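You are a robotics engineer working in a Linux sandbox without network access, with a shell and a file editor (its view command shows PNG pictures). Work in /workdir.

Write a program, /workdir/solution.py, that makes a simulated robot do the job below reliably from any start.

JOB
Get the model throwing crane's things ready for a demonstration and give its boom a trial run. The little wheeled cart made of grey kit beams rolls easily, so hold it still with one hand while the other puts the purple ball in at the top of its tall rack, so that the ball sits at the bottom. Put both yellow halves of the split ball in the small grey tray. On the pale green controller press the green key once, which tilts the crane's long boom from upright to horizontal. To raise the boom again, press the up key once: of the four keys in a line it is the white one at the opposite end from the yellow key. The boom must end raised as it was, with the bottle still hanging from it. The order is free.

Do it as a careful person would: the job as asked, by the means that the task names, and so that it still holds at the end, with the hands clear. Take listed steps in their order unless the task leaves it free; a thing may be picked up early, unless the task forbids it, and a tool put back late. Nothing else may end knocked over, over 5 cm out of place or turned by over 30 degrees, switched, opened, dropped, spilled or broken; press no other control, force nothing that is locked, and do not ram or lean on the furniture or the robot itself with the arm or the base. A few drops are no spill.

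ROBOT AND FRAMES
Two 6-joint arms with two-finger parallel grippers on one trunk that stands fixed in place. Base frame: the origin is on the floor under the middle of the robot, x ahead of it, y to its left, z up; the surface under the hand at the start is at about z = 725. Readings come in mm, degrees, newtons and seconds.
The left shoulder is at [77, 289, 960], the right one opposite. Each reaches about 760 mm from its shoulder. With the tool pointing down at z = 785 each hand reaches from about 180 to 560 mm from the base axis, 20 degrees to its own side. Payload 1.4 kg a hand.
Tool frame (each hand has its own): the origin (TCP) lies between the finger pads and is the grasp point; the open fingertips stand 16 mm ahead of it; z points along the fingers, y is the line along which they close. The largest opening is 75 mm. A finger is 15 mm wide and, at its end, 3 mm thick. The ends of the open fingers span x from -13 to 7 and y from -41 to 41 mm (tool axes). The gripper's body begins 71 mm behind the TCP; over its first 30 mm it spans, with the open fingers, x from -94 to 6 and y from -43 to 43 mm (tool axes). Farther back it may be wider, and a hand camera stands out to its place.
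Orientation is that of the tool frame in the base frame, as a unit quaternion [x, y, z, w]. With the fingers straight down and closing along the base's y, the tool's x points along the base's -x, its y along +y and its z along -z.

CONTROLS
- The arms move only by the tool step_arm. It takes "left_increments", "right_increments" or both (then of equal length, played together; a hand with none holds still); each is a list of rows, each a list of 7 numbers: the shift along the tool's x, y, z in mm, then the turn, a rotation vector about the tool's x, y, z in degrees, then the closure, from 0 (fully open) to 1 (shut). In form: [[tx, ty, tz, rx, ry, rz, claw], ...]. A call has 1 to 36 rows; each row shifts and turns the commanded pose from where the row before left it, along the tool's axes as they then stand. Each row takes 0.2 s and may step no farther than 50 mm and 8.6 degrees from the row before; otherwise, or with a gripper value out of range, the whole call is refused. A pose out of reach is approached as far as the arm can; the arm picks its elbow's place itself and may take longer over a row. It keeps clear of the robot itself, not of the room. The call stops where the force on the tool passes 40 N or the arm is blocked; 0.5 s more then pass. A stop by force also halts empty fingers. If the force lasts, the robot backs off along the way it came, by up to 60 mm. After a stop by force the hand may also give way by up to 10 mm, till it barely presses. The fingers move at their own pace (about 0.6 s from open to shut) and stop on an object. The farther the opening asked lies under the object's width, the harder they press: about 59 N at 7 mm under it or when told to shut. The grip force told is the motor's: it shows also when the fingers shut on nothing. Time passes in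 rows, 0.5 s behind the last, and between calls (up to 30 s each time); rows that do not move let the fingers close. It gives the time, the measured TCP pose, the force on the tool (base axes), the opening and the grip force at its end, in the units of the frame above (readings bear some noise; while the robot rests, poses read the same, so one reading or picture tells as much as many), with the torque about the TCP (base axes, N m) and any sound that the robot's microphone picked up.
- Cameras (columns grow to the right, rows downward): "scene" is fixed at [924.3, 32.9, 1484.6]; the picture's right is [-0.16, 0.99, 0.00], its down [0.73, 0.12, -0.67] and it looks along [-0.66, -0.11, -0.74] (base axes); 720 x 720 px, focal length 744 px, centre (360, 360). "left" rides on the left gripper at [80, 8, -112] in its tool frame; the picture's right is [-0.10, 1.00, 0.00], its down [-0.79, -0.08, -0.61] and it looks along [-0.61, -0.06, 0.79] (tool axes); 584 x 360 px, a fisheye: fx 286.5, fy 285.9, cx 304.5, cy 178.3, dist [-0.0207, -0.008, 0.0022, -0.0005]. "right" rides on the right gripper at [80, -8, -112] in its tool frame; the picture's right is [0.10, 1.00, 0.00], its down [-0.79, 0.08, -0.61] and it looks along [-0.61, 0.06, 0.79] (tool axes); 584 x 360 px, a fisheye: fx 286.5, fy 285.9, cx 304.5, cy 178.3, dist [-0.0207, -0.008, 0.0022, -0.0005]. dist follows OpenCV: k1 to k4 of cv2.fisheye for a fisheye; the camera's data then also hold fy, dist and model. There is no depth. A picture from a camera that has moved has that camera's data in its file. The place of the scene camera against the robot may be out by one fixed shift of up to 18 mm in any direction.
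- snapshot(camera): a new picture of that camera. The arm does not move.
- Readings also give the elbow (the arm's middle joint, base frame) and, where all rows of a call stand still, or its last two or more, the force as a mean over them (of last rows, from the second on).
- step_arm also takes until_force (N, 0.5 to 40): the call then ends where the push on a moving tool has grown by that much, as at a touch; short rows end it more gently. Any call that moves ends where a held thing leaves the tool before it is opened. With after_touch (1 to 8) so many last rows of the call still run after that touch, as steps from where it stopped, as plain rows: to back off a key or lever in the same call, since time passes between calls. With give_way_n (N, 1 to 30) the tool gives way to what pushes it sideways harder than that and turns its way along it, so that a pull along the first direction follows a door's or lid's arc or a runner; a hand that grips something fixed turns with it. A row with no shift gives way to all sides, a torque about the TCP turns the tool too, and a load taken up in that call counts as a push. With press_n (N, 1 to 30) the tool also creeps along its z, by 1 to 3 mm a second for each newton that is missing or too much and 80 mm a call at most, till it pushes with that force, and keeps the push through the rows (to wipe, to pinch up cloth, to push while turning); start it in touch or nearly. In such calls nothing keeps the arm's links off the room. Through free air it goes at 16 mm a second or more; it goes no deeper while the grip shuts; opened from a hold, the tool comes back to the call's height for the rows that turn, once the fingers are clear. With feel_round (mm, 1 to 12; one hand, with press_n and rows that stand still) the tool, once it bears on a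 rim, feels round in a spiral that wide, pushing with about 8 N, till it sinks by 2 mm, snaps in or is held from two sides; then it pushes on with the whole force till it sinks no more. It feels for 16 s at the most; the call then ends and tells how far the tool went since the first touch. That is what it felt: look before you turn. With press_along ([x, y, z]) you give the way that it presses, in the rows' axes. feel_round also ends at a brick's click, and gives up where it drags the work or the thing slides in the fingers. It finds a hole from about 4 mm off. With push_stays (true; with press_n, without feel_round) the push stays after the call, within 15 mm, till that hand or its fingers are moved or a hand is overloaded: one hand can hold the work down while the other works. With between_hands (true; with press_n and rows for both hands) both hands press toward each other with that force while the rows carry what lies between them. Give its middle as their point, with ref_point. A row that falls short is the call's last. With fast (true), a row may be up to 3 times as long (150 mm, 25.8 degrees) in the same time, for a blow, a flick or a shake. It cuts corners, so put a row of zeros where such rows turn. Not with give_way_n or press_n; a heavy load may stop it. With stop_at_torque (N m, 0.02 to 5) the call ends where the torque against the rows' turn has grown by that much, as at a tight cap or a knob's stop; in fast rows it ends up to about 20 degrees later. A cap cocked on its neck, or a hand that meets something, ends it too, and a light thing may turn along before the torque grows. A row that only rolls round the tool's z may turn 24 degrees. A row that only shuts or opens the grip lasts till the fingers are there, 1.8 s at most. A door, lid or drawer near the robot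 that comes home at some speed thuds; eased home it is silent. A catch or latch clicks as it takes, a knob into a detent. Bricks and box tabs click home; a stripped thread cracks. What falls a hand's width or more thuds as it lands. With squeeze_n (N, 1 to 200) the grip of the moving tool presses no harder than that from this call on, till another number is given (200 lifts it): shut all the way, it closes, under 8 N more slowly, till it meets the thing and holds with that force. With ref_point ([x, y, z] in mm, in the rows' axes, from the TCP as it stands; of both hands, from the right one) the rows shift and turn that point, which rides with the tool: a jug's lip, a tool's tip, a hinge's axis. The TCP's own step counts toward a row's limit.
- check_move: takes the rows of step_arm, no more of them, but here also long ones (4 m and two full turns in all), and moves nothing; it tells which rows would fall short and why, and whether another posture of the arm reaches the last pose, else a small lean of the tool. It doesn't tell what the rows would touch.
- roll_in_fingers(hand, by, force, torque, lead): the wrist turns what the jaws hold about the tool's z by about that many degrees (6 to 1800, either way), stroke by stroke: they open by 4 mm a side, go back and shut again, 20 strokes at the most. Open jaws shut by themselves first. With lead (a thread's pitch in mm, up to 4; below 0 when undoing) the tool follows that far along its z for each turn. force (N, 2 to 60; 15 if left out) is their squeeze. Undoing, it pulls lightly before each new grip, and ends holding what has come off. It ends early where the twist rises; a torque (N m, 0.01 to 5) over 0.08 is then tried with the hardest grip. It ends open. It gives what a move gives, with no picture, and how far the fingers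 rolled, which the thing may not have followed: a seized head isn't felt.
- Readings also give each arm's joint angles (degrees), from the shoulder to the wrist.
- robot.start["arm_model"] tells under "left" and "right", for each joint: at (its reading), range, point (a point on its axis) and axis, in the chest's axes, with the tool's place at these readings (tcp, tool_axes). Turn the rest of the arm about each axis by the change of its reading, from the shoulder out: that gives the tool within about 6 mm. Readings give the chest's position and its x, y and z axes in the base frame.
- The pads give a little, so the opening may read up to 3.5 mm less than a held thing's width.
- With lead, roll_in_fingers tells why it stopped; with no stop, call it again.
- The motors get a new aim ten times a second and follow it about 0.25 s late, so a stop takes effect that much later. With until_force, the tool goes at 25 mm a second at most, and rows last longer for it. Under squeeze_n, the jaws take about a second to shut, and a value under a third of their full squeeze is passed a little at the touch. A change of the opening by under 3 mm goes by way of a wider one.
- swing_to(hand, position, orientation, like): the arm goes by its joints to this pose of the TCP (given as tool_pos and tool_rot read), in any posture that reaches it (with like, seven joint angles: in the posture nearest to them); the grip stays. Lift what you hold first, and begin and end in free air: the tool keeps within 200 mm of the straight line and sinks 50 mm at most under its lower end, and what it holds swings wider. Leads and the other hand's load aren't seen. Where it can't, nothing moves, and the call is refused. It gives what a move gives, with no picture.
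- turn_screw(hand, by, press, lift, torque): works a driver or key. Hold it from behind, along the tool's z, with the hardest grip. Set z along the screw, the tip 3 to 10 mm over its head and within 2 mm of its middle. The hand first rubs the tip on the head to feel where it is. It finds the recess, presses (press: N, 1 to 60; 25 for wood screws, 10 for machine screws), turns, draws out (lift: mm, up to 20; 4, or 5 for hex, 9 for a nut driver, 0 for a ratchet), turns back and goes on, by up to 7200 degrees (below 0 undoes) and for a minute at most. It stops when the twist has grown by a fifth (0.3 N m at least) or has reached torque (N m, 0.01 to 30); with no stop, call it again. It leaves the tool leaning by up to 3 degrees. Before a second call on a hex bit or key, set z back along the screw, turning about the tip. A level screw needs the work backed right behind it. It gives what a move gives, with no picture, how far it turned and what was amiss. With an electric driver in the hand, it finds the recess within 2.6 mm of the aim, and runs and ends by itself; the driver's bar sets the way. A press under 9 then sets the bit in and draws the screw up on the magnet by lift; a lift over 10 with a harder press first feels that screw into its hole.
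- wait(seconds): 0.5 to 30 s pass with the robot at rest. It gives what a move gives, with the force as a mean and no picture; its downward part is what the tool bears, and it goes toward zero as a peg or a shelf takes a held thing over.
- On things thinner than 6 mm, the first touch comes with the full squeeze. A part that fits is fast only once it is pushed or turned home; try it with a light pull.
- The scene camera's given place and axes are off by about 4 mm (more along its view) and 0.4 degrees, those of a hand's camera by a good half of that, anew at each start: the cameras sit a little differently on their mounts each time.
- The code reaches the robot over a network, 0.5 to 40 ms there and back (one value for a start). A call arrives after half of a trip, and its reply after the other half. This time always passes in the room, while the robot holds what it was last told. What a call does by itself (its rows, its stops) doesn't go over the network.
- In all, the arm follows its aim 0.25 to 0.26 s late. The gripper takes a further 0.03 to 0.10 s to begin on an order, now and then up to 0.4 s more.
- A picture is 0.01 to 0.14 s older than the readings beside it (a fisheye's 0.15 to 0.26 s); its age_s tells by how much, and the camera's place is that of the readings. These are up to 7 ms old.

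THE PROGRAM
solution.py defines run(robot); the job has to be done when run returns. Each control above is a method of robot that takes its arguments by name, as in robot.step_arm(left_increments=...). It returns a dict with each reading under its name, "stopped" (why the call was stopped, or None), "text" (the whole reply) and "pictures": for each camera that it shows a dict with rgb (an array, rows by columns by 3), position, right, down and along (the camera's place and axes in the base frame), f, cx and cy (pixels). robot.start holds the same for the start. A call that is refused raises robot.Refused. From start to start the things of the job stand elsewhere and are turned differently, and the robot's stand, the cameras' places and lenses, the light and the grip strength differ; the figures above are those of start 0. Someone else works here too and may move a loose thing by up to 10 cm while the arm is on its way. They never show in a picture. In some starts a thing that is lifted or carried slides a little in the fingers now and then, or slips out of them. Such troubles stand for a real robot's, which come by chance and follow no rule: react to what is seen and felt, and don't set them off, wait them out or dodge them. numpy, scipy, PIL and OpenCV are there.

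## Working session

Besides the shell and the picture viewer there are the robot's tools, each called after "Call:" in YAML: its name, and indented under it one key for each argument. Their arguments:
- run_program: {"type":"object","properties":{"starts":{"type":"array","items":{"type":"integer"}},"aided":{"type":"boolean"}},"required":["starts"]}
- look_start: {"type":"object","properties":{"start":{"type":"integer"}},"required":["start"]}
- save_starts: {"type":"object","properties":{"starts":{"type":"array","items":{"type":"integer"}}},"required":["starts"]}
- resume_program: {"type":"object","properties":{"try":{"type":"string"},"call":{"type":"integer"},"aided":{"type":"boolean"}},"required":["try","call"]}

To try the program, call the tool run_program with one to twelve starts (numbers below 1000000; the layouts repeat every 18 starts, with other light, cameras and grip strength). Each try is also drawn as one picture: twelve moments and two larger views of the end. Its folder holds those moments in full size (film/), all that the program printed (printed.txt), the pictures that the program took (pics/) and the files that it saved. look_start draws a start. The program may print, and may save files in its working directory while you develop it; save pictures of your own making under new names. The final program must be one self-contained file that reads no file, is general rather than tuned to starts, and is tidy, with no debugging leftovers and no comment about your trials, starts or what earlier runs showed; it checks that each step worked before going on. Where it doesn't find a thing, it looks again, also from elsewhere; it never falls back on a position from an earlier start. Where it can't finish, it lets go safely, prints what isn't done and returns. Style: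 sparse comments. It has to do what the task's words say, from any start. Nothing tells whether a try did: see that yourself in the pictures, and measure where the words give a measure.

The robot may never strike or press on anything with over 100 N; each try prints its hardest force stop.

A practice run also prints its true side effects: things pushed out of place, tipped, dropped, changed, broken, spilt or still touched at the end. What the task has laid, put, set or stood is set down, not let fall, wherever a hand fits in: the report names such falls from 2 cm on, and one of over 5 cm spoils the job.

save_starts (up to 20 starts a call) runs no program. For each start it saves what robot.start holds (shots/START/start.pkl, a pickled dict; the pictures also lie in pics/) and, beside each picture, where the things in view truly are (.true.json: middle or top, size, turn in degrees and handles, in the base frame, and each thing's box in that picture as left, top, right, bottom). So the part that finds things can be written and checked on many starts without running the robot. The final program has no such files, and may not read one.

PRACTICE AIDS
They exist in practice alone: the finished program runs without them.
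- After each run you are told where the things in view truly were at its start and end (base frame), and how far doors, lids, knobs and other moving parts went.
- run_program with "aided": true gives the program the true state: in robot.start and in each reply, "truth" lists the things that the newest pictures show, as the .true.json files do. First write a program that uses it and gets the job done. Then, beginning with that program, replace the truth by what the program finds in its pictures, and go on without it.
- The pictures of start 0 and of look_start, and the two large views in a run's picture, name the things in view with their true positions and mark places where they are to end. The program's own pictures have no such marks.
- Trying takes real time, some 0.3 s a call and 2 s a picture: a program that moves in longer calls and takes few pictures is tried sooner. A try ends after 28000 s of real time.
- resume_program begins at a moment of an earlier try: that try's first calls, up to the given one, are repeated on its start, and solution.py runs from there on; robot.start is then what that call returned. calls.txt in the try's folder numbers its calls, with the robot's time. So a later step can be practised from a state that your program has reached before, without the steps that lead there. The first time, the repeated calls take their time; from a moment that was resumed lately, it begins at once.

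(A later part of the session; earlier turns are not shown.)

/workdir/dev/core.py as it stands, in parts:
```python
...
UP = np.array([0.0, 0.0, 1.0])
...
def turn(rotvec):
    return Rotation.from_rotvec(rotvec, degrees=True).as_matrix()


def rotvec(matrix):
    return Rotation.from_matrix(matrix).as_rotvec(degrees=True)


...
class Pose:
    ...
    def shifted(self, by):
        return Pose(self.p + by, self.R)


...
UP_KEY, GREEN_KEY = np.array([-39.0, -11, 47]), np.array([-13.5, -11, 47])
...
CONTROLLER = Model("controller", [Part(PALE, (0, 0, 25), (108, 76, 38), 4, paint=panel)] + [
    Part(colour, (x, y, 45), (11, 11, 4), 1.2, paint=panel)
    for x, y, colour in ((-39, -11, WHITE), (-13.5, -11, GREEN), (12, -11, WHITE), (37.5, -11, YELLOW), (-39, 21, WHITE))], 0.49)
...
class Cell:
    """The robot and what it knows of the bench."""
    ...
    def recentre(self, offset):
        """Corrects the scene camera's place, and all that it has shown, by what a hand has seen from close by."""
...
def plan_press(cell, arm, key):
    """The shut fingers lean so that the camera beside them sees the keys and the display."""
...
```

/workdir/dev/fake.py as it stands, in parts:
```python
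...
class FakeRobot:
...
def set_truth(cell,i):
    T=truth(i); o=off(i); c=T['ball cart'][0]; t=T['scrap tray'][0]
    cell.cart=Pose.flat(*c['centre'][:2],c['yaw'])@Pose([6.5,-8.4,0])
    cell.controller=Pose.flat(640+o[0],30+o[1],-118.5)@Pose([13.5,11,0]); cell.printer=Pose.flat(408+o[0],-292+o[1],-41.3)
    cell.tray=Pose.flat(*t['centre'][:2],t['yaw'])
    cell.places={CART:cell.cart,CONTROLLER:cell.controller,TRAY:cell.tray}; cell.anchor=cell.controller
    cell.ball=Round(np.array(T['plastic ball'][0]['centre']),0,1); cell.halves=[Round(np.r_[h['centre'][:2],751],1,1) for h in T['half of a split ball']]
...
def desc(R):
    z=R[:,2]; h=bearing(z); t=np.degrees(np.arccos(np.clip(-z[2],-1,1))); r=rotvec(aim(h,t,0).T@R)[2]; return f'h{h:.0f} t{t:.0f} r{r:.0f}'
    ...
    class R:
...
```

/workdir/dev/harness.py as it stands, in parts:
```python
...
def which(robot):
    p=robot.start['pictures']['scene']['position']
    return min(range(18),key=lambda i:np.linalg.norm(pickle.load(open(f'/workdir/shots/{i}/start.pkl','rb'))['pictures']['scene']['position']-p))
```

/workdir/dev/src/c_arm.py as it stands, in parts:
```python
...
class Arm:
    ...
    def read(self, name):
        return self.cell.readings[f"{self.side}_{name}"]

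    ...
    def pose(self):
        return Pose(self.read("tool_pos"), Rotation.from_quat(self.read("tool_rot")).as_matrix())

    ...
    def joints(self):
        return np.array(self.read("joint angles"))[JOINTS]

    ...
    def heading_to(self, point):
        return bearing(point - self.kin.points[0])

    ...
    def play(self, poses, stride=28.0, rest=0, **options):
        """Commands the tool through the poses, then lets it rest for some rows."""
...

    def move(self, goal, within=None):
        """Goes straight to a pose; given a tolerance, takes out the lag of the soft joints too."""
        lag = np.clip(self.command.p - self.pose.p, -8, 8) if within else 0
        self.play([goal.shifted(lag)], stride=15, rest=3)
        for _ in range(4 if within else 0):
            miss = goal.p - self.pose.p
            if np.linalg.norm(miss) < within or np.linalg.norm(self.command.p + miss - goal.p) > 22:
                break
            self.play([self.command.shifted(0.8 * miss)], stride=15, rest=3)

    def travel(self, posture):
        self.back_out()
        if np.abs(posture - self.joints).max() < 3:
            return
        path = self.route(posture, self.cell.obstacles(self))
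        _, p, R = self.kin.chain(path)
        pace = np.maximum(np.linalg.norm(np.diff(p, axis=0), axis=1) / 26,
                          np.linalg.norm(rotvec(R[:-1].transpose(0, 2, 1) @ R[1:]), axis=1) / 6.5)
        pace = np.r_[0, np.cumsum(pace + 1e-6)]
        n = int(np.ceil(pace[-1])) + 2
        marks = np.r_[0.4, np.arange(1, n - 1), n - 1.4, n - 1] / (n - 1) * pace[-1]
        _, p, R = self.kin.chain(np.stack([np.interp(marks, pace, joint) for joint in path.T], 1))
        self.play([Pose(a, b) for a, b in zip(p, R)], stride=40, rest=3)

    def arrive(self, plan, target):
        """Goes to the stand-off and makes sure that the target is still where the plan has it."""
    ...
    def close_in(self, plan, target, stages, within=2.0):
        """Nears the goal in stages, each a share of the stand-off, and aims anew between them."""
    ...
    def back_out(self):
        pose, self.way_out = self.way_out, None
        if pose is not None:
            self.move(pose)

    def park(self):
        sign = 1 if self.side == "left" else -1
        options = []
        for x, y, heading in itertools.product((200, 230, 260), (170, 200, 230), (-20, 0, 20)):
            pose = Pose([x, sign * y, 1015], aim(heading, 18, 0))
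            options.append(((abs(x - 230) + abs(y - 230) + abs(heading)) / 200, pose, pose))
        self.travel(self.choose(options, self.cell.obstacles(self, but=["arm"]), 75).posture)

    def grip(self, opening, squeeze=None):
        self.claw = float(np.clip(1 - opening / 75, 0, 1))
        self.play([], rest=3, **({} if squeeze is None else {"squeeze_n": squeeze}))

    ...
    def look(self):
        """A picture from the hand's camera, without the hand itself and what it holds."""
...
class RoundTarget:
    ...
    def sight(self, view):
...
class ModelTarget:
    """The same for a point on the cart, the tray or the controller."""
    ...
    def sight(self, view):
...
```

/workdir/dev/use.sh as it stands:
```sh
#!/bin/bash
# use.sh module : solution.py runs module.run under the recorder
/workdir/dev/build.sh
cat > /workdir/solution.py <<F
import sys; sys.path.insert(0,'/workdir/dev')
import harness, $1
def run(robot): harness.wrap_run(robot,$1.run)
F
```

```bash
cd /workdir; for s in 0 1; do grep -vE '!!|sight|^left|^right|^chest' runs/014_start$s/out.txt | sed -E 's/, \[[0-9., -]+\]\)/)/; s/ rot.*//' | cut -c1-150; done
```

```text
h-20 t40 r90
TRIAL 25 [8, 2.5, 2.5, 2.5, 2.5, 2.5, 2.5, 2.5, 2.5, 2.5, 2.5, 2.5, 2.5, 2.5, 2.5, 0, 0, -4, -4, -4, -4, -4, -4, -4, -4, -4, -4, -4, -4]
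   hover key (-0.0) clicks 1 tip [5.1 0.9 3. ] cmd [ 4.6 -2.1 10.9] F [7.9, -3.8, -2.3]
   lateral key (-0.0) clicks 0 tip [-0.2 -1.1  1.6] cmd [ 1.2 -3.8 12. ] F [6.5, -3.9, -0.7]
   8 key (0.0) clicks 0 tip [-0.6 -1.1  1.5] cmd [-1.9 -2.4  4.7] F [11.1, -5.8, -2.5]
   2.5 key (0.7) clicks 0 tip [-0.6 -0.8  0.4] cmd [-2.8 -1.9  2.5] F [6.4, -4.4, -0.5]
   2.5 key (0.6) clicks 1 tip [-0.9 -0.7  0.2] cmd [-3.8 -1.5  0.2] F [6.3, -3.9, 0.7]
   2.5 key (0.9) clicks 1 tip [-1.  -0.7 -0.1] cmd [-4.8 -1.1 -2.1] F [6.3, -3.9, -0.8]
   2.5 key (2.0) clicks 0 tip [-1.  -0.5 -1.6] cmd [-5.7 -0.6 -4.3] F [6.0, -3.2, -0.1]
   2.5 key (2.0) clicks 0 tip [-1.1 -0.6 -1.8] cmd [-6.7 -0.2 -6.6] F [6.7, -3.9, 1.0]
   2.5 key (2.0) clicks 0 tip [-1.3 -0.5 -1.8] cmd [-7.6  0.3 -8.9] F [5.4, -3.2, 1.6]
   2.5 key (2.0) clicks 0 tip [-1.5 -0.6 -2. ] cmd [ -8.6   0.7 -11.1] F [5.3, -3.1, 0.7]
   2.5 key (2.0) clicks 0 tip [-1.7 -0.8 -2.3] cmd [ -9.5   1.2 -13.4] F [4.0, -2.9, 2.6]
   2.5 key (2.0) clicks 0 tip [-2.  -0.8 -2.5] cmd [-10.5   1.6 -15.7] F [4.6, -3.4, 2.1]
   2.5 key (2.0) clicks 0 tip [-2.2 -0.8 -2.3] cmd [-11.5   2.1 -17.9] F [5.3, -3.5, 0.5]
   2.5 key (2.0) clicks 0 tip [-1.7  0.1 -3. ] cmd [-12.4   2.5 -20.2] F [4.5, -2.9, 3.3]
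   2.5 key (2.0) clicks 0 tip [-2.  -0.1 -2.8] cmd [-13.4   3.  -22.5] F [3.3, -2.2, 2.2]
   2.5 key (2.0) clicks 0 tip [-2.   0.2 -3.3] cmd [-14.3   3.4 -24.7] F [2.4, -2.2, 2.8]
   2.5 key (2.0) clicks 0 tip [-2.1  0.1 -3.4] cmd [-15.3   3.9 -27. ] F [3.6, -2.8, 4.0]
   0 key (2.0) clicks 0 tip [-2.1  0.2 -3.3] cmd [-15.3   3.9 -27. ] F [5.0, -2.2, 2.8]
   0 key (2.0) clicks 0 tip [-2.1  0.2 -3.3] cmd [-15.3   3.9 -27. ] F [3.9, -2.2, 3.3]
   -4 key (2.0) clicks 0 tip [-1.9  0.9 -3. ] cmd [-13.8   3.1 -23.4] F [2.5, -1.9, 0.6]
   -4 key (1.8) clicks 0 tip [-2.1  0.6 -2.5] cmd [-12.2   2.4 -19.7] F [-3.5, 0.7, 1.8]
   -4 key (0.5) clicks 0 tip [-3.2  0.1 -0.5] cmd [-10.7   1.7 -16.1] F [-1.8, 1.3, 1.5]
   -4 key (-0.0) clicks 0 tip [-4.3  0.3 -0.4] cmd [ -9.2   1.  -12.5] F [-4.7, 4.0, 1.5]
   -4 key (-0.0) clicks 0 tip [-5.9  0.9 -0.2] cmd [-7.6  0.3 -8.9] F [-6.4, 4.1, 2.5]
   -4 key (-0.0) clicks 0 tip [-5.1  0.4  2.2] cmd [-6.1 -0.4 -5.2] F [-6.8, 4.1, 1.8]
   -4 key (-0.0) clicks 0 tip [-3.2 -0.5  4.8] cmd [-4.6 -1.1 -1.6] F [-8.2, 4.7, 0.7]
   -4 key (-0.0) clicks 0 tip [-2.  -1.3  7.6] cmd [-3.  -1.9  2. ] F [-5.6, 3.9, 0.8]
   -4 key (-0.0) clicks 0 tip [-1.1 -1.9  9.8] cmd [-1.5 -2.6  5.6] F [-6.2, 4.2, 1.1]
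   -4 key (-0.0) clicks 0 tip [ 0.4 -2.4 13.7] cmd [ 0.  -3.3  9.3] F [-6.3, 3.5, 0.9]
   -4 key (-0.0) clicks 0 tip [ 2.1 -3.  17.4] cmd [ 1.6 -4.  12.9] F [-6.5, 4.3, 0.5]
   -4 key (-0.0) clicks 0 tip [ 4.5 -4.1 22.5] cmd [ 3.1 -4.7 16.5] F [-0.4, 0.2, 1.0]
TRIAL 25 [38, 0, 0, -50]
   hover key (-0.0) clicks 0 tip [ 3.9 -2.8  5.4] cmd [ 4.6 -2.1 10.9] F [6.3, -3.9, -0.9]
   lateral key (-0.0) clicks 0 tip [ 0.7 -0.   0.7] cmd [ 3.4 -0.5 11.7] F [5.7, -5.0, -1.5]
   38 key (2.0) clicks 2 tip [-0.1 -0.3 -3.6] cmd [-11.2   6.3 -22.7] F [5.8, -5.2, 0.9]
   0 key (2.0) clicks 0 tip [-0.2 -0.3 -3.8] cmd [-11.2   6.3 -22.7] F [5.4, -4.3, 2.0]
   0 key (2.0) clicks 0 tip [-0.3 -0.3 -3.8] cmd [-11.2   6.3 -22.7] F [4.8, -4.2, 2.0]
   -50 key (-0.0) clicks 0 tip [ 8.3 -3.6 31. ] cmd [ 8.  -2.7 22.6] F [-9.8, 5.7, 1.1]
TRIAL 25 [32, 0, -50]
   hover key (-0.0) clicks 0 tip [ 2.4 -0.6  4. ] cmd [ 4.6 -2.1 10.9] F [4.2, -2.3, 0.0]
   lateral key (-0.0) clicks 0 tip [ 2.4 -0.6  4.1] cmd [ 3.9 -2.4 11.1] F [3.9, -3.1, -0.3]
   32 key (2.0) clicks 2 tip [ 1.7 -0.8 -3.6] cmd [ -8.3   3.3 -17.9] F [6.9, -5.0, 0.4]
   0 key (2.0) clicks 0 tip [ 1.7 -0.7 -3.5] cmd [ -8.3   3.3 -17.9] F [5.9, -3.8, 1.1]
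   -50 key (-0.0) clicks 0 tip [10.3 -5.5 33.3] cmd [10.8 -5.6 27.4] F [-9.8, 6.6, -0.2]
TRIAL 25 [46, 0, -60]
   hover key (-0.0) clicks 0 tip [ 3.5 -1.   4.9] cmd [ 4.6 -2.1 10.9] F [7.1, -4.6, -0.9]
   lateral key (-0.0) clicks 0 tip [ 1.8 -0.1  1.7] cmd [ 3.3 -2.2 11.4] F [6.3, -3.7, -1.3]
   46 key (2.0) clicks 1 tip [-0.4  0.1 -4.4] cmd [-14.3   6.1 -30.3] F [6.4, -4.3, 3.6]
   0 key (2.0) clicks 0 tip [-0.3  0.5 -4.6] cmd [-14.3   6.1 -30.3] F [4.4, -3.7, 3.9]
   -60 key (-0.0) clicks 0 tip [ 7.5 -4.  31.3] cmd [ 8.7 -4.7 24.1] F [-10.7, 6.2, 0.6]
TRIAL 10 [38, 0, -50]
   hover key (-0.0) clicks 0 tip [-0.1  0.9  4.3] cmd [ 1.9 -0.9 11.8] F [3.6, -2.4, -1.1]
   lateral key (-0.0) clicks 0 tip [-0.   0.6  4.8] cmd [ 2.7 -2.1 11.6] F [-4.4, 1.5, -0.6]
   38 key (-0.0) clicks 2 tip [ 4.5 -2.4 -4.1] cmd [ -3.3   0.7 -25.8] F [1.5, -1.3, 2.3]
   0 key (-0.0) clicks 0 tip [ 4.3 -2.2 -4.4] cmd [ -3.3   0.7 -25.8] F [1.0, -1.8, 2.2]
   -50 key (-0.0) clicks 0 tip [ 2.  -0.4 14.3] cmd [ 4.6 -3.  23.4] F [-1.7, 1.3, -1.4]
TRIAL 10 [32, 0, -50]
   hover key (-0.0) clicks 0 tip [ 1.4 -0.1  8.9] cmd [ 1.9 -0.9 11.8] F [4.2, -3.2, -0.7]
   lateral key (-0.0) clicks 0 tip [ 1.1 -0.5  8.8] cmd [ 1.9 -1.5 11.8] F [4.1, -3.2, -0.3]
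   32 key (1.9) clicks 4 tip [ 1.1 -1.5 -5.6] cmd [ -3.1   0.9 -19.7] F [-2.9, 1.7, 4.1]
   0 key (2.0) clicks 0 tip [ 1.1 -1.4 -5.5] cmd [ -3.1   0.9 -19.7] F [1.1, -1.0, 2.5]
   -50 key (-0.0) clicks 0 tip [ 2.9 -1.  20.3] cmd [ 4.7 -2.8 29.5] F [-5.0, 3.6, -0.8]
TRIAL 35 [42, 0, -55]
   hover key (-0.0) clicks 0 tip [ 4.7 -1.6  3. ] cmd [ 6.2 -2.9  9.8] F [6.1, -3.8, -1.4]
   lateral key (-0.0) clicks 0 tip [ 2.3 -0.6  2. ] cmd [ 4.2 -2.6 11.2] F [3.9, -1.4, -1.1]
   42 key (2.0) clicks 2 tip [-2.7  0.1 -2.7] cmd [-17.6   7.6 -23.2] F [9.2, -6.2, -1.0]
   0 key (2.0) clicks 0 tip [-2.8  0.2 -3.1] cmd [-17.6   7.6 -23.2] F [6.4, -2.9, 0.6]
   -55 key (-0.0) clicks 0 tip [11.2 -5.3 29.7] cmd [11.  -5.8 21.8] F [-10.4, 5.7, 1.9]
TRIAL 25 press
   hover key (-0.0) clicks 0 tip [ 3.1 -0.1  1. ] cmd [ 4.6 -2.1 10.9] F [6.4, -4.9, -2.7]
   lateral key (-0.0) clicks 0 tip [0.7 0.3 1.9] cmd [ 2.3 -2.4 11.8] F [6.3, -3.8, -0.8]
   press key (2.0) clicks 1 tip [-0.1  1.3 -4. ] cmd [ 2.3 -2.4 11.8] F [1.6, -0.8, 2.0]
inger_force: 0.0
heard: click
   wait key (2.0) clicks 0 tip [-0.3  0.7 -3.4] cmd [ 2.3 -2.4 11.8] F [5.1, -3.7, 0.9]
   back key (-0.0) clicks 0 tip [ 5.7 -3.3 25.4] cmd [15.  -6.5 32.8] F [-8.4, 5.1, 0.7]
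real 201
h-21 t55 r90
TRIAL 25 [8, 2.5, 2.5, 2.5, 2.5, 2.5, 2.5, 2.5, 2.5, 2.5, 2.5, 2.5, 2.5, 2.5, 2.5, 0, 0, -4, -4, -4, -4, -4, -4, -4, -4, -4, -4, -4, -4]
   hover key (-0.0) clicks 0 tip [ 3.2 -1.4  6.6] cmd [ 4.5 -2.3 10.9] F [4.1, -2.3, -2.0]
   lateral key (-0.0) clicks 0 tip [ 3.2 -1.4  6.6] cmd [ 4.2 -2.3 11. ] F [4.7, -2.6, -0.8]
   8 key (-0.0) clicks 0 tip [ 0.9 -0.   0.9] cmd [ 1.1 -0.8  3.8] F [4.7, -3.1, -0.4]
   2.5 key (-0.0) clicks 0 tip [ 0.7 -0.4  0.1] cmd [ 0.2 -0.3  1.5] F [4.9, -3.7, -0.9]
   2.5 key (-0.0) clicks 0 tip [ 0.6 -0.7 -0.1] cmd [-0.8  0.2 -0.7] F [4.2, -1.8, -1.0]
   2.5 key (-0.0) clicks 0 tip [ 0.8 -0.8 -0.3] cmd [-1.7  0.7 -3. ] F [4.5, -2.1, 0.2]
   2.5 key (0.8) clicks 0 tip [ 0.5 -0.8 -1.2] cmd [-2.6  1.1 -5.3] F [5.5, -3.2, -1.1]
   2.5 key (0.7) clicks 0 tip [ 0.2 -1.3 -1.7] cmd [-3.6  1.6 -7.5] F [4.4, -2.4, 0.6]
   2.5 key (1.3) clicks 1 tip [ 0.8 -0.3 -1.8] cmd [-4.5  2.1 -9.8] F [9.7, -6.2, -2.8]
   2.5 key (1.5) clicks 0 tip [ 0.7 -0.2 -2.3] cmd [ -5.5   2.6 -12.1] F [6.5, -3.7, -1.0]
   2.5 key (1.8) clicks 0 tip [ 0.3 -0.6 -3.1] cmd [ -6.4   3.  -14.3] F [1.9, -1.6, 0.7]
   2.5 key (2.0) clicks 0 tip [ 0.3 -0.4 -3.1] cmd [ -7.4   3.5 -16.6] F [5.7, -3.5, -1.0]
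   2.5 key (2.0) clicks 0 tip [-0.  -0.6 -3.4] cmd [ -8.3   4.  -18.9] F [6.5, -3.9, -0.4]
   2.5 key (2.0) clicks 0 tip [-0.  -0.4 -3.6] cmd [ -9.3   4.4 -21.1] F [5.1, -3.4, 0.8]
   2.5 key (2.0) clicks 0 tip [-0.3  0.1 -3.9] cmd [-10.2   4.9 -23.4] F [4.7, -3.2, -0.6]
   2.5 key (2.0) clicks 0 tip [-0.5 -0.  -4.1] cmd [-11.2   5.4 -25.7] F [4.4, -2.8, 0.6]
   2.5 key (2.0) clicks 0 tip [-0.6  0.1 -4.3] cmd [-12.1   5.9 -27.9] F [4.1, -3.5, 0.8]
   0 key (2.0) clicks 0 tip [-0.7  0.1 -4.3] cmd [-12.1   5.9 -27.9] F [4.1, -2.5, 1.4]
   0 key (2.0) clicks 0 tip [-0.7  0.1 -4.3] cmd [-12.1   5.9 -27.9] F [3.9, -2.3, 0.7]
   -4 key (2.0) clicks 0 tip [-0.8  0.3 -4.2] cmd [-10.6   5.1 -24.3] F [0.2, 0.9, 1.8]
   -4 key (2.0) clicks 0 tip [-0.5  0.4 -3.6] cmd [ -9.1   4.4 -20.7] F [1.4, -0.5, -0.3]
   -4 key (2.0) clicks 0 tip [-0.7  0.6 -3. ] cmd [ -7.6   3.6 -17.1] F [0.0, -0.6, 0.4]
   -4 key (1.5) clicks 0 tip [-0.8  0.1 -2.5] cmd [ -6.1   2.8 -13.4] F [-2.6, 2.2, 0.7]
   -4 key (0.8) clicks 0 tip [ 0.1  0.6 -1.6] cmd [-4.5  2.1 -9.8] F [1.2, -1.1, -0.3]
   -4 key (0.4) clicks 0 tip [-0.   0.3 -1. ] cmd [-3.   1.3 -6.2] F [0.0, 0.2, -1.1]
   -4 key (-0.0) clicks 0 tip [ 0.1  0.5 -0.7] cmd [-1.5  0.6 -2.6] F [-4.1, 3.3, 1.3]
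   -4 key (-0.0) clicks 0 tip [-0.4  0.4 -0. ] cmd [-0.  -0.2  1.1] F [-3.4, 2.5, -0.3]
   -4 key (-0.0) clicks 0 tip [0.1 0.5 1.8] cmd [ 1.5 -0.9  4.7] F [-2.1, 1.5, 0.3]
   -4 key (-0.0) clicks 0 tip [ 0.7 -0.2  3.6] cmd [ 3.  -1.7  8.3] F [-3.1, 2.7, -0.1]
   -4 key (-0.0) clicks 0 tip [ 2.3 -0.9  6.7] cmd [ 4.5 -2.5 11.9] F [-2.4, 2.1, -0.3]
   -4 key (-0.0) clicks 0 tip [ 4.7 -2.8 13.1] cmd [ 6.  -3.2 15.6] F [-0.3, 0.8, -2.6]
TRIAL 25 [38, 0, 0, -50]
   hover key (-0.0) clicks 0 tip [ 2.4 -0.5  4.2] cmd [ 4.5 -2.3 10.9] F [3.8, -2.9, -1.5]
   lateral key (-0.0) clicks 0 tip [ 1.3 -0.5  3.3] cmd [ 4.  -2.7 11. ] F [6.9, -3.9, -2.3]
   38 key (2.0) clicks 1 tip [-0.7 -0.4 -5. ] cmd [-10.4   4.5 -23.4] F [8.8, -4.6, -0.9]
   0 key (2.0) clicks 0 tip [-0.7 -0.4 -4.9] cmd [-10.4   4.5 -23.4] F [6.5, -5.3, -1.3]
   0 key (2.0) clicks 0 tip [-0.8 -0.4 -4.9] cmd [-10.4   4.5 -23.4] F [7.6, -4.5, -1.4]
   -50 key (-0.0) clicks 0 tip [ 8.1 -3.1 20.8] cmd [ 8.5 -4.9 21.9] F [-3.9, 3.6, -0.6]
TRIAL 25 [32, 0, -50]
   hover key (-0.0) clicks 0 tip [ 2.8 -0.6 11.7] cmd [ 4.5 -2.3 10.9] F [1.9, -2.1, 0.8]
   lateral key (-0.0) clicks 0 tip [ 5.9 -3.2 16.6] cmd [ 6.2 -3.9  9.8] F [-6.1, 3.7, 2.2]
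   32 key (0.0) clicks 1 tip [ 0.  -1.4 -1.9] cmd [ -5.9   2.2 -19.2] F [0.2, 1.5, 4.0]
   0 key (0.2) clicks 0 tip [ 0.1 -1.1 -1.9] cmd [ -5.9   2.2 -19.2] F [0.7, -1.1, 1.8]
   -50 key (-0.0) clicks 0 tip [13.2 -8.1 33.2] cmd [13.  -7.3 26.2] F [0.4, -0.4, -1.0]
TRIAL 25 [46, 0, -60]
   hover key (-0.0) clicks 0 tip [ 1.9 -0.1  3.2] cmd [ 4.5 -2.3 10.9] F [5.6, -3.3, -1.7]
   lateral key (-0.0) clicks 0 tip [ 1.7 -0.4  3.1] cmd [ 4.  -2.9 11. ] F [1.7, -1.7, -1.0]
   46 key (2.0) clicks 1 tip [-0.5 -1.4 -5.1] cmd [-13.4   5.8 -30.7] F [6.2, -2.7, 0.8]
   0 key (2.0) clicks 0 tip [-0.5 -1.3 -5.1] cmd [-13.4   5.8 -30.7] F [5.4, -3.6, 0.4]
   -60 key (-0.0) clicks 0 tip [ 6.7 -3.5 17.8] cmd [ 9.3 -5.5 23.6] F [-1.3, 0.7, -0.7]
TRIAL 10 [38, 0, -50]
   hover key (-0.0) clicks 0 tip [ 2.5 -1.  19.7] cmd [ 1.9 -0.9 11.8] F [0.9, -0.8, 2.0]
   lateral key (-0.0) clicks 0 tip [ 2.3 -0.7 18.7] cmd [ 2.4 -1.4 11.7] F [-3.1, 2.8, 2.4]
   38 key (0.9) clicks 1 tip [ 2.8 -0.3 -5.6] cmd [ -3.5   1.5 -25.7] F [-2.7, 2.0, 4.1]
   0 key (0.5) clicks 0 tip [ 2.6 -1.3 -5. ] cmd [ -3.5   1.5 -25.7] F [1.3, 0.0, 2.2]
   -50 key (-0.0) clicks 1 tip [-0.1  1.6  5.7] cmd [ 4.3 -2.4 23.5] F [-1.2, 1.0, -2.9]
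TRIAL 10 [32, 0, -50]
   hover key (-0.0) clicks 0 tip [ 3.4 -2.3 24.1] cmd [ 1.9 -0.9 11.8] F [-0.6, -0.1, 2.0]
   lateral key (-0.0) clicks 0 tip [ 3.3 -1.5 22.5] cmd [ 2.3 -0.6 11.8] F [-3.1, 2.1, 1.5]
   32 key (-0.0) clicks 1 tip [ 3.  -1.6 -3.2] cmd [ -2.7   1.9 -19.7] F [1.8, -2.0, 1.6]
   0 key (-0.0) clicks 0 tip [ 2.9 -1.5 -3.4] cmd [ -2.7   1.9 -19.7] F [2.2, -1.8, 2.4]
   -50 key (-0.0) clicks 0 tip [ 0.5  1.3 13.4] cmd [ 5.1 -2.  29.5] F [-0.9, 1.3, -2.0]
TRIAL 35 [42, 0, -55]
   hover key (-0.0) clicks 2 tip [ 5.5 -3.1  1.1] cmd [ 6.2 -3.1  9.8] F [7.7, -3.7, -2.5]
   lateral key (-0.0) clicks 0 tip [ 0.7 -0.4  1.1] cmd [ 3.  -1.1 12.4] F [6.3, -5.0, -2.4]
   42 key (-0.0) clicks 1 tip [-9.1  3.  -4.3] cmd [-18.6   9.6 -22. ] F [6.4, -4.3, -0.8]
   0 key (-0.0) clicks 0 tip [-9.2  3.1 -4.4] cmd [-18.6   9.6 -22. ] F [5.9, -3.0, -0.5]
   -55 key (-0.0) clicks 0 tip [ 9.4 -5.8 33.5] cmd [ 9.7 -4.5 23.1] F [-10.0, 6.0, 2.4]
TRIAL 25 press
   hover key (-0.0) clicks 0 tip [ 5.9 -3.1 18.3] cmd [ 4.5 -2.3 10.9] F [1.9, -0.2, 1.1]
   lateral key (-0.0) clicks 0 tip [ 5.4 -3.  15.6] cmd [ 6.  -2.8 10.1] F [-5.7, 3.1, 2.0]
   press key (1.0) clicks 0 tip [-0.7 -0.4 -3.2] cmd [ 6.  -2.8 10.1] F [2.0, -1.3, 1.9]
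er_width: 75.0
   wait key (1.1) clicks 0 tip [-0.8 -0.3 -3.4] cmd [ 6.  -2.8 10.1] F [0.9, -0.9, 1.7]
   back key (-0.0) clicks 0 tip [ 7.6 -3.6 17.7] cmd [14.3 -7.9 32.9] F [-7.0, 4.7, 0.8]
real 194
```

```bash
cd /workdir/dev
python - <<'E'
p='src/c_arm.py'; s=open(p).read()
old=s[s.index("    def move(self"):s.index("    def travel(self")]
new='''    def glide(self, goal, stride=11.0):
        """Goes straight to a pose, easing in and out, since the arm swings past an abrupt stop."""
        start, spin = self.command, rotvec(self.command.R.T @ goal.R)
        n = int(max(np.linalg.norm(goal.p - start.p) / stride, np.linalg.norm(spin) / 4)) + 3
        shares = (1 - np.cos(np.pi * (np.arange(1, n + 1) / n) ** 0.85)) / 2
        self.play([Pose(start.p + s * (goal.p - start.p), start.R @ turn(s * spin)) for s in shares], rest=1)

    def move(self, goal, within):
        """Goes to a pose and takes out the lag of the soft joints."""
        self.glide(goal.shifted(np.clip(self.command.p - self.pose.p, -8, 8)))
        for _ in range(4):
            miss = goal.p - self.pose.p
            if np.linalg.norm(miss) < within or np.linalg.norm(self.command.p + miss - goal.p) > 22:
                break
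            self.glide(self.command.shifted(miss))

'''
s=s.replace(old,new).replace("            self.move(pose)\n","            self.glide(pose, stride=16)\n")
open(p,'w').write(s)
E
cat > x7.py <<'E'
from fake import *
import harness
def run(robot):
    c=Cell(robot); set_truth(c,harness.which(robot)); L,R=c.left,c.right
    R.park(); L.grip(0)
    def st(tag):
        t=[x for x in c.readings.get('truth') or [] if x['name']==nm]; F=turn([0,0,hd])
        print('  ',tag,'key',t and (t[0]['now'],t[0]['centre'][:2]),'clicks',c.readings['text'].count('click'),'tip',(L.pose.p-top.p)@F,'cmd',(L.command.p-top.p)@F)
    for key,nm,speeds in ((GREEN_KEY,'level key',(1,1.4,2,3,5,1,1.4,2,3)),(UP_KEY,'up key',(1,1.4,2,3,5,1,2))):
      plan=plan_press(c,L,key); target=ModelTarget(CONTROLLER,c.places[CONTROLLER],key); print(desc(plan.goal.R))
      L.arrive(plan,target); hd=L.heading_to(plan.goal.p); inward=-turn([0,0,hd])[:,0]
      d=np.sin(np.radians(25))*inward-np.cos(np.radians(25))*UP
      for v in speeds:
        L.glide(plan.goal.shifted(target.offset-42*d))
        target.sight(L.look()); top=plan.goal.shifted(target.offset+2*inward); print('TRIAL',v)
        L.glide(top.shifted(-13*d),stride=5); st('hover')
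        if L.pose.p[2]-top.p[2]>20: L.glide(L.command.shifted(d*((top.p-L.pose.p)@d-13)),stride=5); st('hover')
        lag=L.command.p-L.pose.p; along=lag@d
        end=top.shifted(lag-along*d+(max(along,3)+21)*d)
        L.play([end],stride=max(v,np.linalg.norm(end.p-L.command.p)/35.9)); st('press')
        L.glide(top.shifted(-60*d)); st('back')
E
./use.sh x7
```

```text
(no output)
```

Call:
run_program:
  starts: [0,1,6]
  aided: true

```text
start 0: the program ran to its end; ended at 242 s after 90 calls; force stops 0; side effects: none; picture: runs/015_start0/film.png
truly, at the start (base frame, mm): ball cart middle [323.0, -133.0, 834.0], turned -87.0 degrees; plastic ball middle [499.0, -235.0, 751.0], turned -77.0 degrees; cart ball rack top [315.0, -140.0, 770.0], turned -87.0 degrees; half of a split ball middle [525.0, 155.0, 738.0], turned -55.0 degrees; grey scrap tray top [431.0, 78.0, 728.0], turned -135.0 degrees; half of a split ball middle [502.0, -35.0, 738.0], turned -135.0 degrees; level key middle [640.0, 30.0, 770.0], slid to -0.0 (shut 0.0, open 2.0); up key middle [652.0, 52.0, 770.0], slid to -0.0 (shut 0.0, open 2.0); ball gate middle [282.0, -138.0, 781.0], turned to 0.0 degrees (shut 0.0, open 95.0); cart lamp key middle [379.0, -130.0, 796.0], slid to -0.0 (shut 0.0, open 2.0); cart wheel middle [362.0, -198.0, 753.0], turned to 0.0 degrees (shut 0.0, open 360.0); cart wheel middle [355.0, -65.0, 753.0], turned to 0.0 degrees (shut 0.0, open 360.0); cart front wheel middle [254.0, -190.0, 736.0], turned to 0.0 degrees (shut 0.0, open 360.0); cart front wheel middle [249.0, -83.0, 736.0], turned to 0.0 degrees (shut 0.0, open 360.0); scrap tray middle [431.0, 78.0, 742.0], turned -135.0 degrees; angle sensor cable middle [586.0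, 183.0, 810.0]
truly, at the end (base frame, mm): ball cart middle [323.0, -133.0, 834.0], turned -87.0 degrees; plastic ball middle [499.0, -235.0, 751.0], turned -77.0 degrees; cart ball rack top [315.0, -140.0, 770.0], turned -87.0 degrees; half of a split ball middle [525.0, 155.0, 738.0], turned -55.0 degrees; grey scrap tray top [431.0, 78.0, 728.0], turned -135.0 degrees; half of a split ball middle [502.0, -35.0, 738.0], turned -135.0 degrees; level key middle [640.0, 30.0, 770.0], slid to -0.0 (shut 0.0, open 2.0); up key middle [653.0, 52.0, 770.0], slid to -0.0 (shut 0.0, open 2.0); controller power key middle [680.0, 37.0, 770.0], slid to -0.0 (shut 0.0, open 2.0); arm key middle [627.0, 6.0, 770.0], slid to -0.0 (shut 0.0, open 2.0); crane controller middle [643.0, 11.0, 747.0], turned -119.0 degrees; throw key middle [614.0, -17.0, 770.0], slid to -0.0 (shut 0.0, open 2.0); boom catch middle [773.0, 97.0, 787.0], turned to -0.0 degrees (shut 0.0, open 20.0); winch motor pinion middle [682.0, 169.0, 775.0], turned to -3.6 degrees (shut 0.0, open 360.0); winch motor cable middle [627.0, 152.0, 744.0]; winch crank middle [738.0, 170.0, 773.0], turned to -2.4 degrees (shut 0.0, open 360.0)
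truly, parts that move: level key slides from 0 (shut) to 2 (open) mm: -0 at the start, -0 to 2 on the way, -0 at the end; up key slides from 0 (shut) to 2 (open) mm: -0 at the start, -0 to 2 on the way, -0 at the end; ball gate turns from 0 (shut) to 95 (open) degrees: 0 at the start, 0 to 0 on the way, 0 at the end; cart lamp key slides from 0 (shut) to 2 (open) mm: -0 at the start, -0 to -0 on the way, -0 at the end; cart wheel turns from 0 (shut) to 360 (open) degrees: 0 at the start, 0 to 0 on the way, 0 at the end; cart wheel turns from 0 (shut) to 360 (open) degrees: 0 at the start, 0 to 0 on the way, 0 at the end; cart front wheel turns from 0 (shut) to 360 (open) degrees: 0 at the start, 0 to 0 on the way, 0 at the end; cart front wheel turns from 0 (shut) to 360 (open) degrees: 0 at the start, 0 to 0 on the way, 0 at the end
) clicks 1 tip [-1.1  0.7 -3.6] cmd [-10.5  -1.2 -21.6]
   back key (-0.0, [653.0, 52.0]) clicks 0 tip [22.3  0.5 60. ] cmd [25.4  0.  54.4]
real 387

start 1: the program ran to its end; ended at 235 s after 91 calls; force stops 0; side effects: none; picture: runs/015_start1/film.png
truly, at the start (base frame, mm): ball cart middle [424.0, -144.0, 834.0], turned -105.0 degrees; plastic ball middle [589.0, -303.0, 751.0], turned 25.0 degrees; cart ball rack top [414.0, -147.0, 770.0], turned -105.0 degrees; half of a split ball middle [550.0, 150.0, 738.0], turned 45.0 degrees; grey scrap tray top [483.0, 53.0, 728.0], turned -69.0 degrees; half of a split ball middle [551.0, -88.0, 738.0], turned 39.0 degrees; level key middle [675.0, -6.0, 770.0], slid to -0.0 (shut 0.0, open 2.0); up key middle [687.0, 17.0, 770.0], slid to -0.0 (shut 0.0, open 2.0); ball gate middle [384.0, -136.0, 781.0], turned to 0.0 degrees (shut 0.0, open 95.0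); cart lamp key middle [479.0, -158.0, 796.0], slid to -0.0 (shut 0.0, open 2.0); cart front wheel middle [341.0, -177.0, 736.0], turned to 0.0 degrees (shut 0.0, open 360.0); cart wheel middle [441.0, -218.0, 753.0], turned to 0.0 degrees (shut 0.0, open 360.0); cart front wheel middle [369.0, -74.0, 736.0], turned to 0.0 degrees (shut 0.0, open 360.0); cart wheel middle [476.0, -88.0, 753.0], turned to 0.0 degrees (shut 0.0, open 360.0); scrap tray middle [483.0, 53.0, 742.0], turned -69.0 degrees; printer front flap middle [315.0, -491.0, 935.0], turned to -0.0 degrees (shut 0.0, open 88.0)
truly, at the end (base frame, mm): ball cart middle [424.0, -144.0, 834.0], turned -105.0 degrees; plastic ball middle [589.0, -303.0, 751.0], turned 25.0 degrees; cart ball rack top [414.0, -147.0, 770.0], turned -105.0 degrees; half of a split ball middle [550.0, 150.0, 738.0], turned 45.0 degrees; grey scrap tray top [483.0, 53.0, 728.0], turned -69.0 degrees; half of a split ball middle [551.0, -88.0, 738.0], turned 39.0 degrees; level key middle [675.0, -6.0, 770.0], slid to -0.0 (shut 0.0, open 2.0); up key middle [687.0, 17.0, 770.0], slid to -0.0 (shut 0.0, open 2.0); controller power key middle [715.0, 2.0, 770.0], slid to -0.0 (shut 0.0, open 2.0); arm key middle [662.0, -29.0, 770.0], slid to -0.0 (shut 0.0, open 2.0); crane controller middle [678.0, -25.0, 747.0], turned -119.0 degrees; throw key middle [649.0, -52.0, 770.0], slid to -0.0 (shut 0.0, open 2.0); boom catch middle [809.0, 62.0, 787.0], turned to -0.0 degrees (shut 0.0, open 20.0); winch motor pinion middle [717.0, 133.0, 775.0], turned to -3.4 degrees (shut 0.0, open 360.0); winch motor cable middle [662.0, 117.0, 744.0]; angle sensor cable middle [621.0, 147.0, 810.0]
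truly, parts that move: level key slides from 0 (shut) to 2 (open) mm: -0 at the start, -0 to 2 on the way, -0 at the end; up key slides from 0 (shut) to 2 (open) mm: -0 at the start, -0 to 2 on the way, -0 at the end; ball gate turns from 0 (shut) to 95 (open) degrees: 0 at the start, 0 to 0 on the way, 0 at the end; cart lamp key slides from 0 (shut) to 2 (open) mm: -0 at the start, -0 to -0 on the way, -0 at the end; cart front wheel turns from 0 (shut) to 360 (open) degrees: 0 at the start, 0 to 0 on the way, 0 at the end; cart wheel turns from 0 (shut) to 360 (open) degrees: 0 at the start, 0 to 0 on the way, 0 at the end; cart front wheel turns from 0 (shut) to 360 (open) degrees: 0 at the start, 0 to 0 on the way, 0 at the end; cart wheel turns from 0 (shut) to 360 (open) degrees: 0 at the start, 0 to 0 on the way, 0 at the end
) clicks 2 tip [-0.4  0.8 -2.7] cmd [-10.9  -2.6 -21.4]
   back key (-0.0, [687.0, 17.0]) clicks 0 tip [25.1  1.3 58.6] cmd [25.4 -0.  54.4]
real 370

start 6: the program ran to its end; ended at 232 s after 89 calls; force stops 0; side effects: none; picture: runs/015_start6/film.png
truly, at the start (base frame, mm): ball cart middle [389.0, -38.0, 834.0], turned -105.0 degrees; plastic ball middle [532.0, -138.0, 751.0], turned -172.0 degrees; half of a split ball middle [534.0, 231.0, 738.0], turned -139.0 degrees; grey scrap tray top [434.0, 171.0, 728.0], turned 41.0 degrees; half of a split ball middle [502.0, 35.0, 738.0], turned -135.0 degrees; level key middle [640.0, 100.0, 770.0], slid to -0.0 (shut 0.0, open 2.0); up key middle [652.0, 123.0, 770.0], slid to -0.0 (shut 0.0, open 2.0); ball gate middle [348.0, -30.0, 781.0], turned to 0.0 degrees (shut 0.0, open 95.0); cart lamp key middle [443.0, -52.0, 796.0], slid to -0.0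 (shut 0.0, open 2.0); cart wheel middle [406.0, -112.0, 753.0], turned to 0.0 degrees (shut 0.0, open 360.0); cart front wheel middle [306.0, -71.0, 736.0], turned to 0.0 degrees (shut 0.0, open 360.0); scrap tray middle [434.0, 171.0, 742.0], turned 41.0 degrees; printer front flap middle [279.0, -385.0, 935.0], turned to -0.0 degrees (shut 0.0, open 88.0); cart front wheel middle [334.0, 32.0, 736.0], turned to 0.0 degrees (shut 0.0, open 360.0); cart wheel middle [440.0, 18.0, 753.0], turned to 0.0 degrees (shut 0.0, open 360.0); angle sensor cable middle [586.0, 253.0, 810.0]
truly, at the end (base frame, mm): ball cart middle [389.0, -38.0, 834.0], turned -105.0 degrees; plastic ball middle [532.0, -138.0, 751.0], turned -172.0 degrees; cart ball rack top [379.0, -41.0, 770.0], turned -105.0 degrees; half of a split ball middle [534.0, 231.0, 738.0], turned -139.0 degrees; grey scrap tray top [434.0, 171.0, 728.0], turned 41.0 degrees; half of a split ball middle [502.0, 35.0, 738.0], turned -135.0 degrees; level key middle [640.0, 100.0, 770.0], slid to -0.0 (shut 0.0, open 2.0); up key middle [653.0, 123.0, 770.0], slid to -0.0 (shut 0.0, open 2.0); controller power key middle [681.0, 107.0, 770.0], slid to -0.0 (shut 0.0, open 2.0); arm key middle [627.0, 77.0, 770.0], slid to -0.0 (shut 0.0, open 2.0); crane controller middle [643.0, 81.0, 747.0], turned -119.0 degrees; throw key middle [614.0, 54.0, 770.0], slid to -0.0 (shut 0.0, open 2.0); boom catch middle [773.0, 168.0, 787.0], turned to -0.0 degrees (shut 0.0, open 20.0); winch motor pinion middle [682.0, 239.0, 775.0], turned to -3.5 degrees (shut 0.0, open 360.0); winch motor cable middle [627.0, 223.0, 744.0]; winch crank middle [738.0, 241.0, 773.0], turned to -2.3 degrees (shut 0.0, open 360.0)
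truly, parts that move: level key slides from 0 (shut) to 2 (open) mm: -0 at the start, -0 to 2 on the way, -0 at the end; up key slides from 0 (shut) to 2 (open) mm: -0 at the start, -0 to 2 on the way, -0 at the end; ball gate turns from 0 (shut) to 95 (open) degrees: 0 at the start, 0 to 0 on the way, 0 at the end; cart lamp key slides from 0 (shut) to 2 (open) mm: -0 at the start, -0 to -0 on the way, -0 at the end; cart wheel turns from 0 (shut) to 360 (open) degrees: 0 at the start, 0 to 0 on the way, 0 at the end; cart front wheel turns from 0 (shut) to 360 (open) degrees: 0 at the start, 0 to 0 on the way, 0 at the end; printer front flap turns from 0 (shut) to 88 (open) degrees: -0 at the start, -0 to -0 on the way, -0 at the end; cart front wheel turns from 0 (shut) to 360 (open) degrees: 0 at the start, 0 to 0 on the way, 0 at the end
 clicks 1 tip [ 1.4  3.5 -3.6] cmd [-13.1  -7.1 -20.4]
   back key (-0.0, [653.0, 123.0]) clicks 0 tip [30.   4.8 64.4] cmd [25.4  0.  54.4]
real 367
```

```bash
cd /workdir; cat > dev/tr.sh <<'E'
for d in runs/$1_*; do echo $d; grep -vE '!!|sight|^left|^right|^chest' $d/out.txt | sed -E 's/, \[[0-9., -]+\]\)/)/; s/ rot.*//; s/ +/ /g; s/key \(-?0.0\) clicks 0//' | grep -v '^ back  tip' | tr '\n' ' ' | sed 's/TRIAL/\n/g'; echo; done
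E
sh dev/tr.sh 015
```

```text
runs/015_start0
h-20 t40 r90 
 1  hover  tip [3.9 1. 0.8] cmd [ 5.5 -0. 11.8]  press key (2.0) clicks 2 tip [ 0.4 0.1 -3.8] cmd [-13. -1. -20.4] 
 1.4  hover  tip [ 3.2 -0.2 -0.2] cmd [ 5.5 -0. 11.8]  press key (2.0) clicks 3 tip [ 0.3 -0.4 -4.9] cmd [-12.9 0.2 -20.5] 
 2  hover  tip [ 3.1 1.6 -0.2] cmd [ 5.5 -0. 11.8]  press key (2.0) clicks 2 tip [ 0.8 -0.2 -4.5] cmd [-12.7 -1.6 -20.5] 
 3  hover  tip [4.2 1.5 0.2] cmd [ 5.5 -0. 11.8]  press key (2.0) clicks 2 tip [ 0.6 -0.7 -4.6] cmd [-13.5 -1.5 -20.2] 
 5  hover  tip [ 4.1 1.1 -0.4] cmd [ 5.5 -0. 11.8]  press key (2.0) clicks 2 tip [ 1.2 -0.2 -4.4] cmd [-13.6 -1.1 -20.1] 
 1  hover  tip [ 3.6 1.6 -0.5] cmd [ 5.5 -0. 11.8]  press key (2.0) clicks 2 tip [-0.3 -0.3 -4.4] cmd [-13.3 -1.6 -20.3] 
 1.4  hover  tip [ 2.6 1.4 -0.7] cmd [ 5.5 -0. 11.8]  press key (2.0) clicks 2 tip [-1.5 -0. -5.3] cmd [-12.6 -1.4 -20.6] 
 2  hover  tip [ 2.2 1.1 -0.6] cmd [ 5.5 -0. 11.8]  press key (2.0) clicks 1 tip [-1.1 0.1 -5.1] cmd [-12.2 -1.1 -20.8] 
 3  hover  tip [2.8 0.8 1.1] cmd [ 5.5 -0. 11.8]  press key (2.0) clicks 1 tip [-0.3 0.5 -5. ] cmd [-12. -0.8 -20.9] h-13 t43 r90 
 1  hover  tip [3.3 2.4 1.6] cmd [ 5.5 0. 11.8]  press key (2.0) clicks 1 tip [ 0.6 1.1 -2.6] cmd [-12.2 -2.4 -20.8] 
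 1.4  hover  tip [1.8 1.5 2.1] cmd [ 5.5 0. 11.8]  press key (2.0) clicks 1 tip [ 0.5 0.9 -3.1] cmd [-10.8 -1.5 -21.4] 
 2  hover  tip [2.4 2.6 1. ] cmd [ 5.5 0. 11.8]  press key (2.0) clicks 1 tip [-0.5 0.9 -3.3] cmd [-11.8 -2.6 -21. ] 
 3  hover  tip [2. 2.8 1.1] cmd [ 5.5 0. 11.8]  press key (2.0) clicks 2 tip [ 0.2 0.4 -3.4] cmd [-11.3 -2.8 -21.2] 
 5  hover  tip [2.3 1.7 1.4] cmd [ 5.5 0. 11.8]  press key (2.0) clicks 2 tip [ 0.1 0.9 -3.2] cmd [-11.5 -1.7 -21.1] 
 1  hover  tip [2.1 2.3 1.1] cmd [ 5.5 0. 11.8]  press key (2.0) clicks 1 tip [-0.5 -0.2 -3.3] cmd [-11.5 -2.3 -21.1] 
 2  hover  tip [0.9 1.2 1.1] cmd [ 5.5 0. 11.8]  press key (2.0) clicks 1 tip [-1.1 0.7 -3.6] cmd [-10.5 -1.2 -21.6] real 387 
runs/015_start1
h-21 t55 r90 
 1  hover  tip [ 5.7 -1.2 11.6] cmd [ 5.5 -0. 11.8]  press key (1.8) clicks 1 tip [ 0.9 -0.2 -2.7] cmd [-10.4 1.2 -21.6] 
 1.4  hover  tip [ 3.5 -0.7 0.8] cmd [ 5.5 -0. 11.8]  press key (2.0) clicks 1 tip [-3.1 -1.1 -4.3] cmd [-12.7 0.7 -20.6] 
 2  hover  tip [4.8 0.3 9.8] cmd [ 5.5 -0. 11.8]  press key (2.0) clicks 1 tip [-1. -0.4 -3.1] cmd [-10.3 -0.3 -21.7] 
 3  hover  tip [3.2 1.3 5.6] cmd [ 5.5 -0. 11.8]  press key (2.0) clicks 1 tip [-1.6 -0.3 -4.6] cmd [-10.6 -1.3 -21.5] 
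 5  hover  tip [4. 1.3 7.1] cmd [ 5.5 -0. 11.8]  press key (2.0) clicks 1 tip [-1.5 -0.2 -4.7] cmd [-10.7 -1.3 -21.5] 
 1  hover  tip [1.3 1.8 3.8] cmd [ 5.5 -0. 11.8]  press key (2.0) clicks 1 tip [-0.6 0. -4.5] cmd [ -9.8 -1.8 -21.9] 
 1.4  hover  tip [3.4 2.2 7.9] cmd [ 5.5 -0. 11.8]  press key (2.0) clicks 1 tip [-1.2 -0.1 -4.2] cmd [ -9.9 -2.2 -21.9] 
 2  hover  tip [1. 3.1 4.5] cmd [ 5.5 -0. 11.8]  press key (1.9) clicks 1 tip [-1.3 -0.4 -4.5] cmd [ -9.3 -3.1 -22.2] 
 3  hover  tip [0.6 3.3 4.7] cmd [ 5.5 -0. 11.8]  press key (1.3) clicks 1 tip [-1.5 0.2 -3.7] cmd [ -8.9 -3.3 -22.3] h-9 t61 r90 
 1  hover  tip [ 5.8 0.5 18.9] cmd [ 5.5 -0. 11.8]  press key (0.7) clicks 1 tip [-0.8 0.3 -2.2] cmd [ -9.2 -0.5 -26.2] 
 1.4  hover  tip [4.3 2.2 7.5] cmd [ 5.5 -0. 11.8]  press key (1.6) clicks 1 tip [-1.2 0.4 -3.4] cmd [-10.8 -2.2 -21.4] 
 2  hover  tip [4.6 2.6 7.7] cmd [ 5.5 -0. 11.8]  press key (2.0) clicks 1 tip [-1.5 0.7 -3.4] cmd [-10.9 -2.6 -21.4] 
 3  hover  tip [5.1 2.9 9.4] cmd [ 5.5 -0. 11.8]  press key (1.6) clicks 1 tip [-1. 1. -2.7] cmd [-10.8 -2.9 -21.5] 
 5  hover  tip [5.2 3.4 7.3] cmd [ 5.5 -0. 11.8]  press key (2.0) clicks 1 tip [-1.2 0.8 -3.1] cmd [-11.6 -3.4 -21.1] 
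 1  hover  tip [ 6.7 3.5 11.3] cmd [ 5.5 -0. 11.8]  press key (2.0) clicks 1 tip [-1.6 1. -3. ] cmd [-11.3 -3.5 -21.2] 
 2  hover  tip [4.5 2.6 7.8] cmd [ 5.5 -0. 11.8]  press key (1.9) clicks 2 tip [-0.4 0.8 -2.7] cmd [-10.9 -2.6 -21.4] real 370 
runs/015_start6
h-14 t34 r90 
 1  hover  tip [4.4 1.5 4.9] cmd [ 5.5 0. 11.8]  press key (2.0) clicks 1 tip [ 1.4 0.6 -3. ] cmd [-11.9 -1.5 -20.9] 
 1.4  hover  tip [ 3.9 -0. 1.6] cmd [ 5.5 0. 11.8]  press key (2.0) clicks 1 tip [ 1.3 -0.3 -3.9] cmd [-12.8 0. -20.5] 
 2  hover  tip [2.3 2.4 2.4] cmd [ 5.5 0. 11.8]  press key (2.0) clicks 2 tip [ 0.6 0.8 -3.1] cmd [-11.2 -2.4 -21.3] 
 3  hover  tip [4.3 2.3 5.3] cmd [ 5.5 0. 11.8]  press key (2.0) clicks 2 tip [ 0.3 1.1 -3.7] cmd [-11.7 -2.3 -21. ] 
 5  hover  tip [3.8 2.6 4.1] cmd [ 5.5 0. 11.8]  press key (2.0) clicks 2 tip [ 0.1 0.5 -3.6] cmd [-11.7 -2.6 -21. ] 
 1  hover  tip [3.7 2.6 4.2] cmd [ 5.5 0. 11.8]  press key (2.0) clicks 1 tip [ 0.6 1.8 -3.6] cmd [-11.5 -2.6 -21.1] 
 1.4  hover  tip [2.8 4.3 3.2] cmd [ 5.5 0. 11.8]  press key (2.0) clicks 1 tip [ 0.7 0.9 -3.6] cmd [-11.2 -4.3 -21.2] 
 2  hover  tip [4.6 4.5 3.3] cmd [ 5.5 0. 11.8]  press key (2.0) clicks 1 tip [ 1.4 1.3 -3.4] cmd [-12.7 -4.5 -20.6] 
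 3  hover  tip [4.9 5.2 3.8] cmd [ 5.5 0. 11.8]  press key (2.0) clicks 1 tip [ 1.8 1.9 -3.7] cmd [-12.7 -5.2 -20.5] h-7 t34 r90 
 1  hover  tip [4.3 5.4 1.5] cmd [ 5.5 -0. 11.8]  press key (2.0) clicks 1 tip [ 2.2 1.6 -2.6] cmd [-13.1 -5.4 -20.4] 
 1.4  hover  tip [4.9 3.9 3.3] cmd [ 5.5 -0. 11.8]  press key (2.0) clicks 1 tip [ 1.6 1.9 -3.6] cmd [-12.9 -3.9 -20.5] 
 2  hover  tip [5.3 5.4 3.1] cmd [ 5.5 -0. 11.8]  press key (2.0) clicks 1 tip [ 1.8 2. -3.5] cmd [-13.3 -5.4 -20.3] 
 3  hover  tip [5.3 4.1 4.6] cmd [ 5.5 -0. 11.8]  press key (2.0) clicks 2 tip [ 1.6 2.1 -3.7] cmd [-12.7 -4.1 -20.5] 
 5  hover  tip [6.1 4.6 3.6] cmd [ 5.5 -0. 11.8]  press key (2.0) clicks 1 tip [ 2.5 1.9 -3.5] cmd [-13.8 -4.6 -20.1] 
 1  hover  tip [6.2 4.8 4.2] cmd [ 5.5 -0. 11.8]  press key (2.0) clicks 2 tip [ 2.5 3. -3.3] cmd [-13.6 -4.8 -20.1] 
 2  hover  tip [6. 7.1 5.1] cmd [ 5.5 -0. 11.8]  press key (2.0) clicks 1 tip [ 1.4 3.5 -3.6] cmd [-13.1 -7.1 -20.4] real 367 
```

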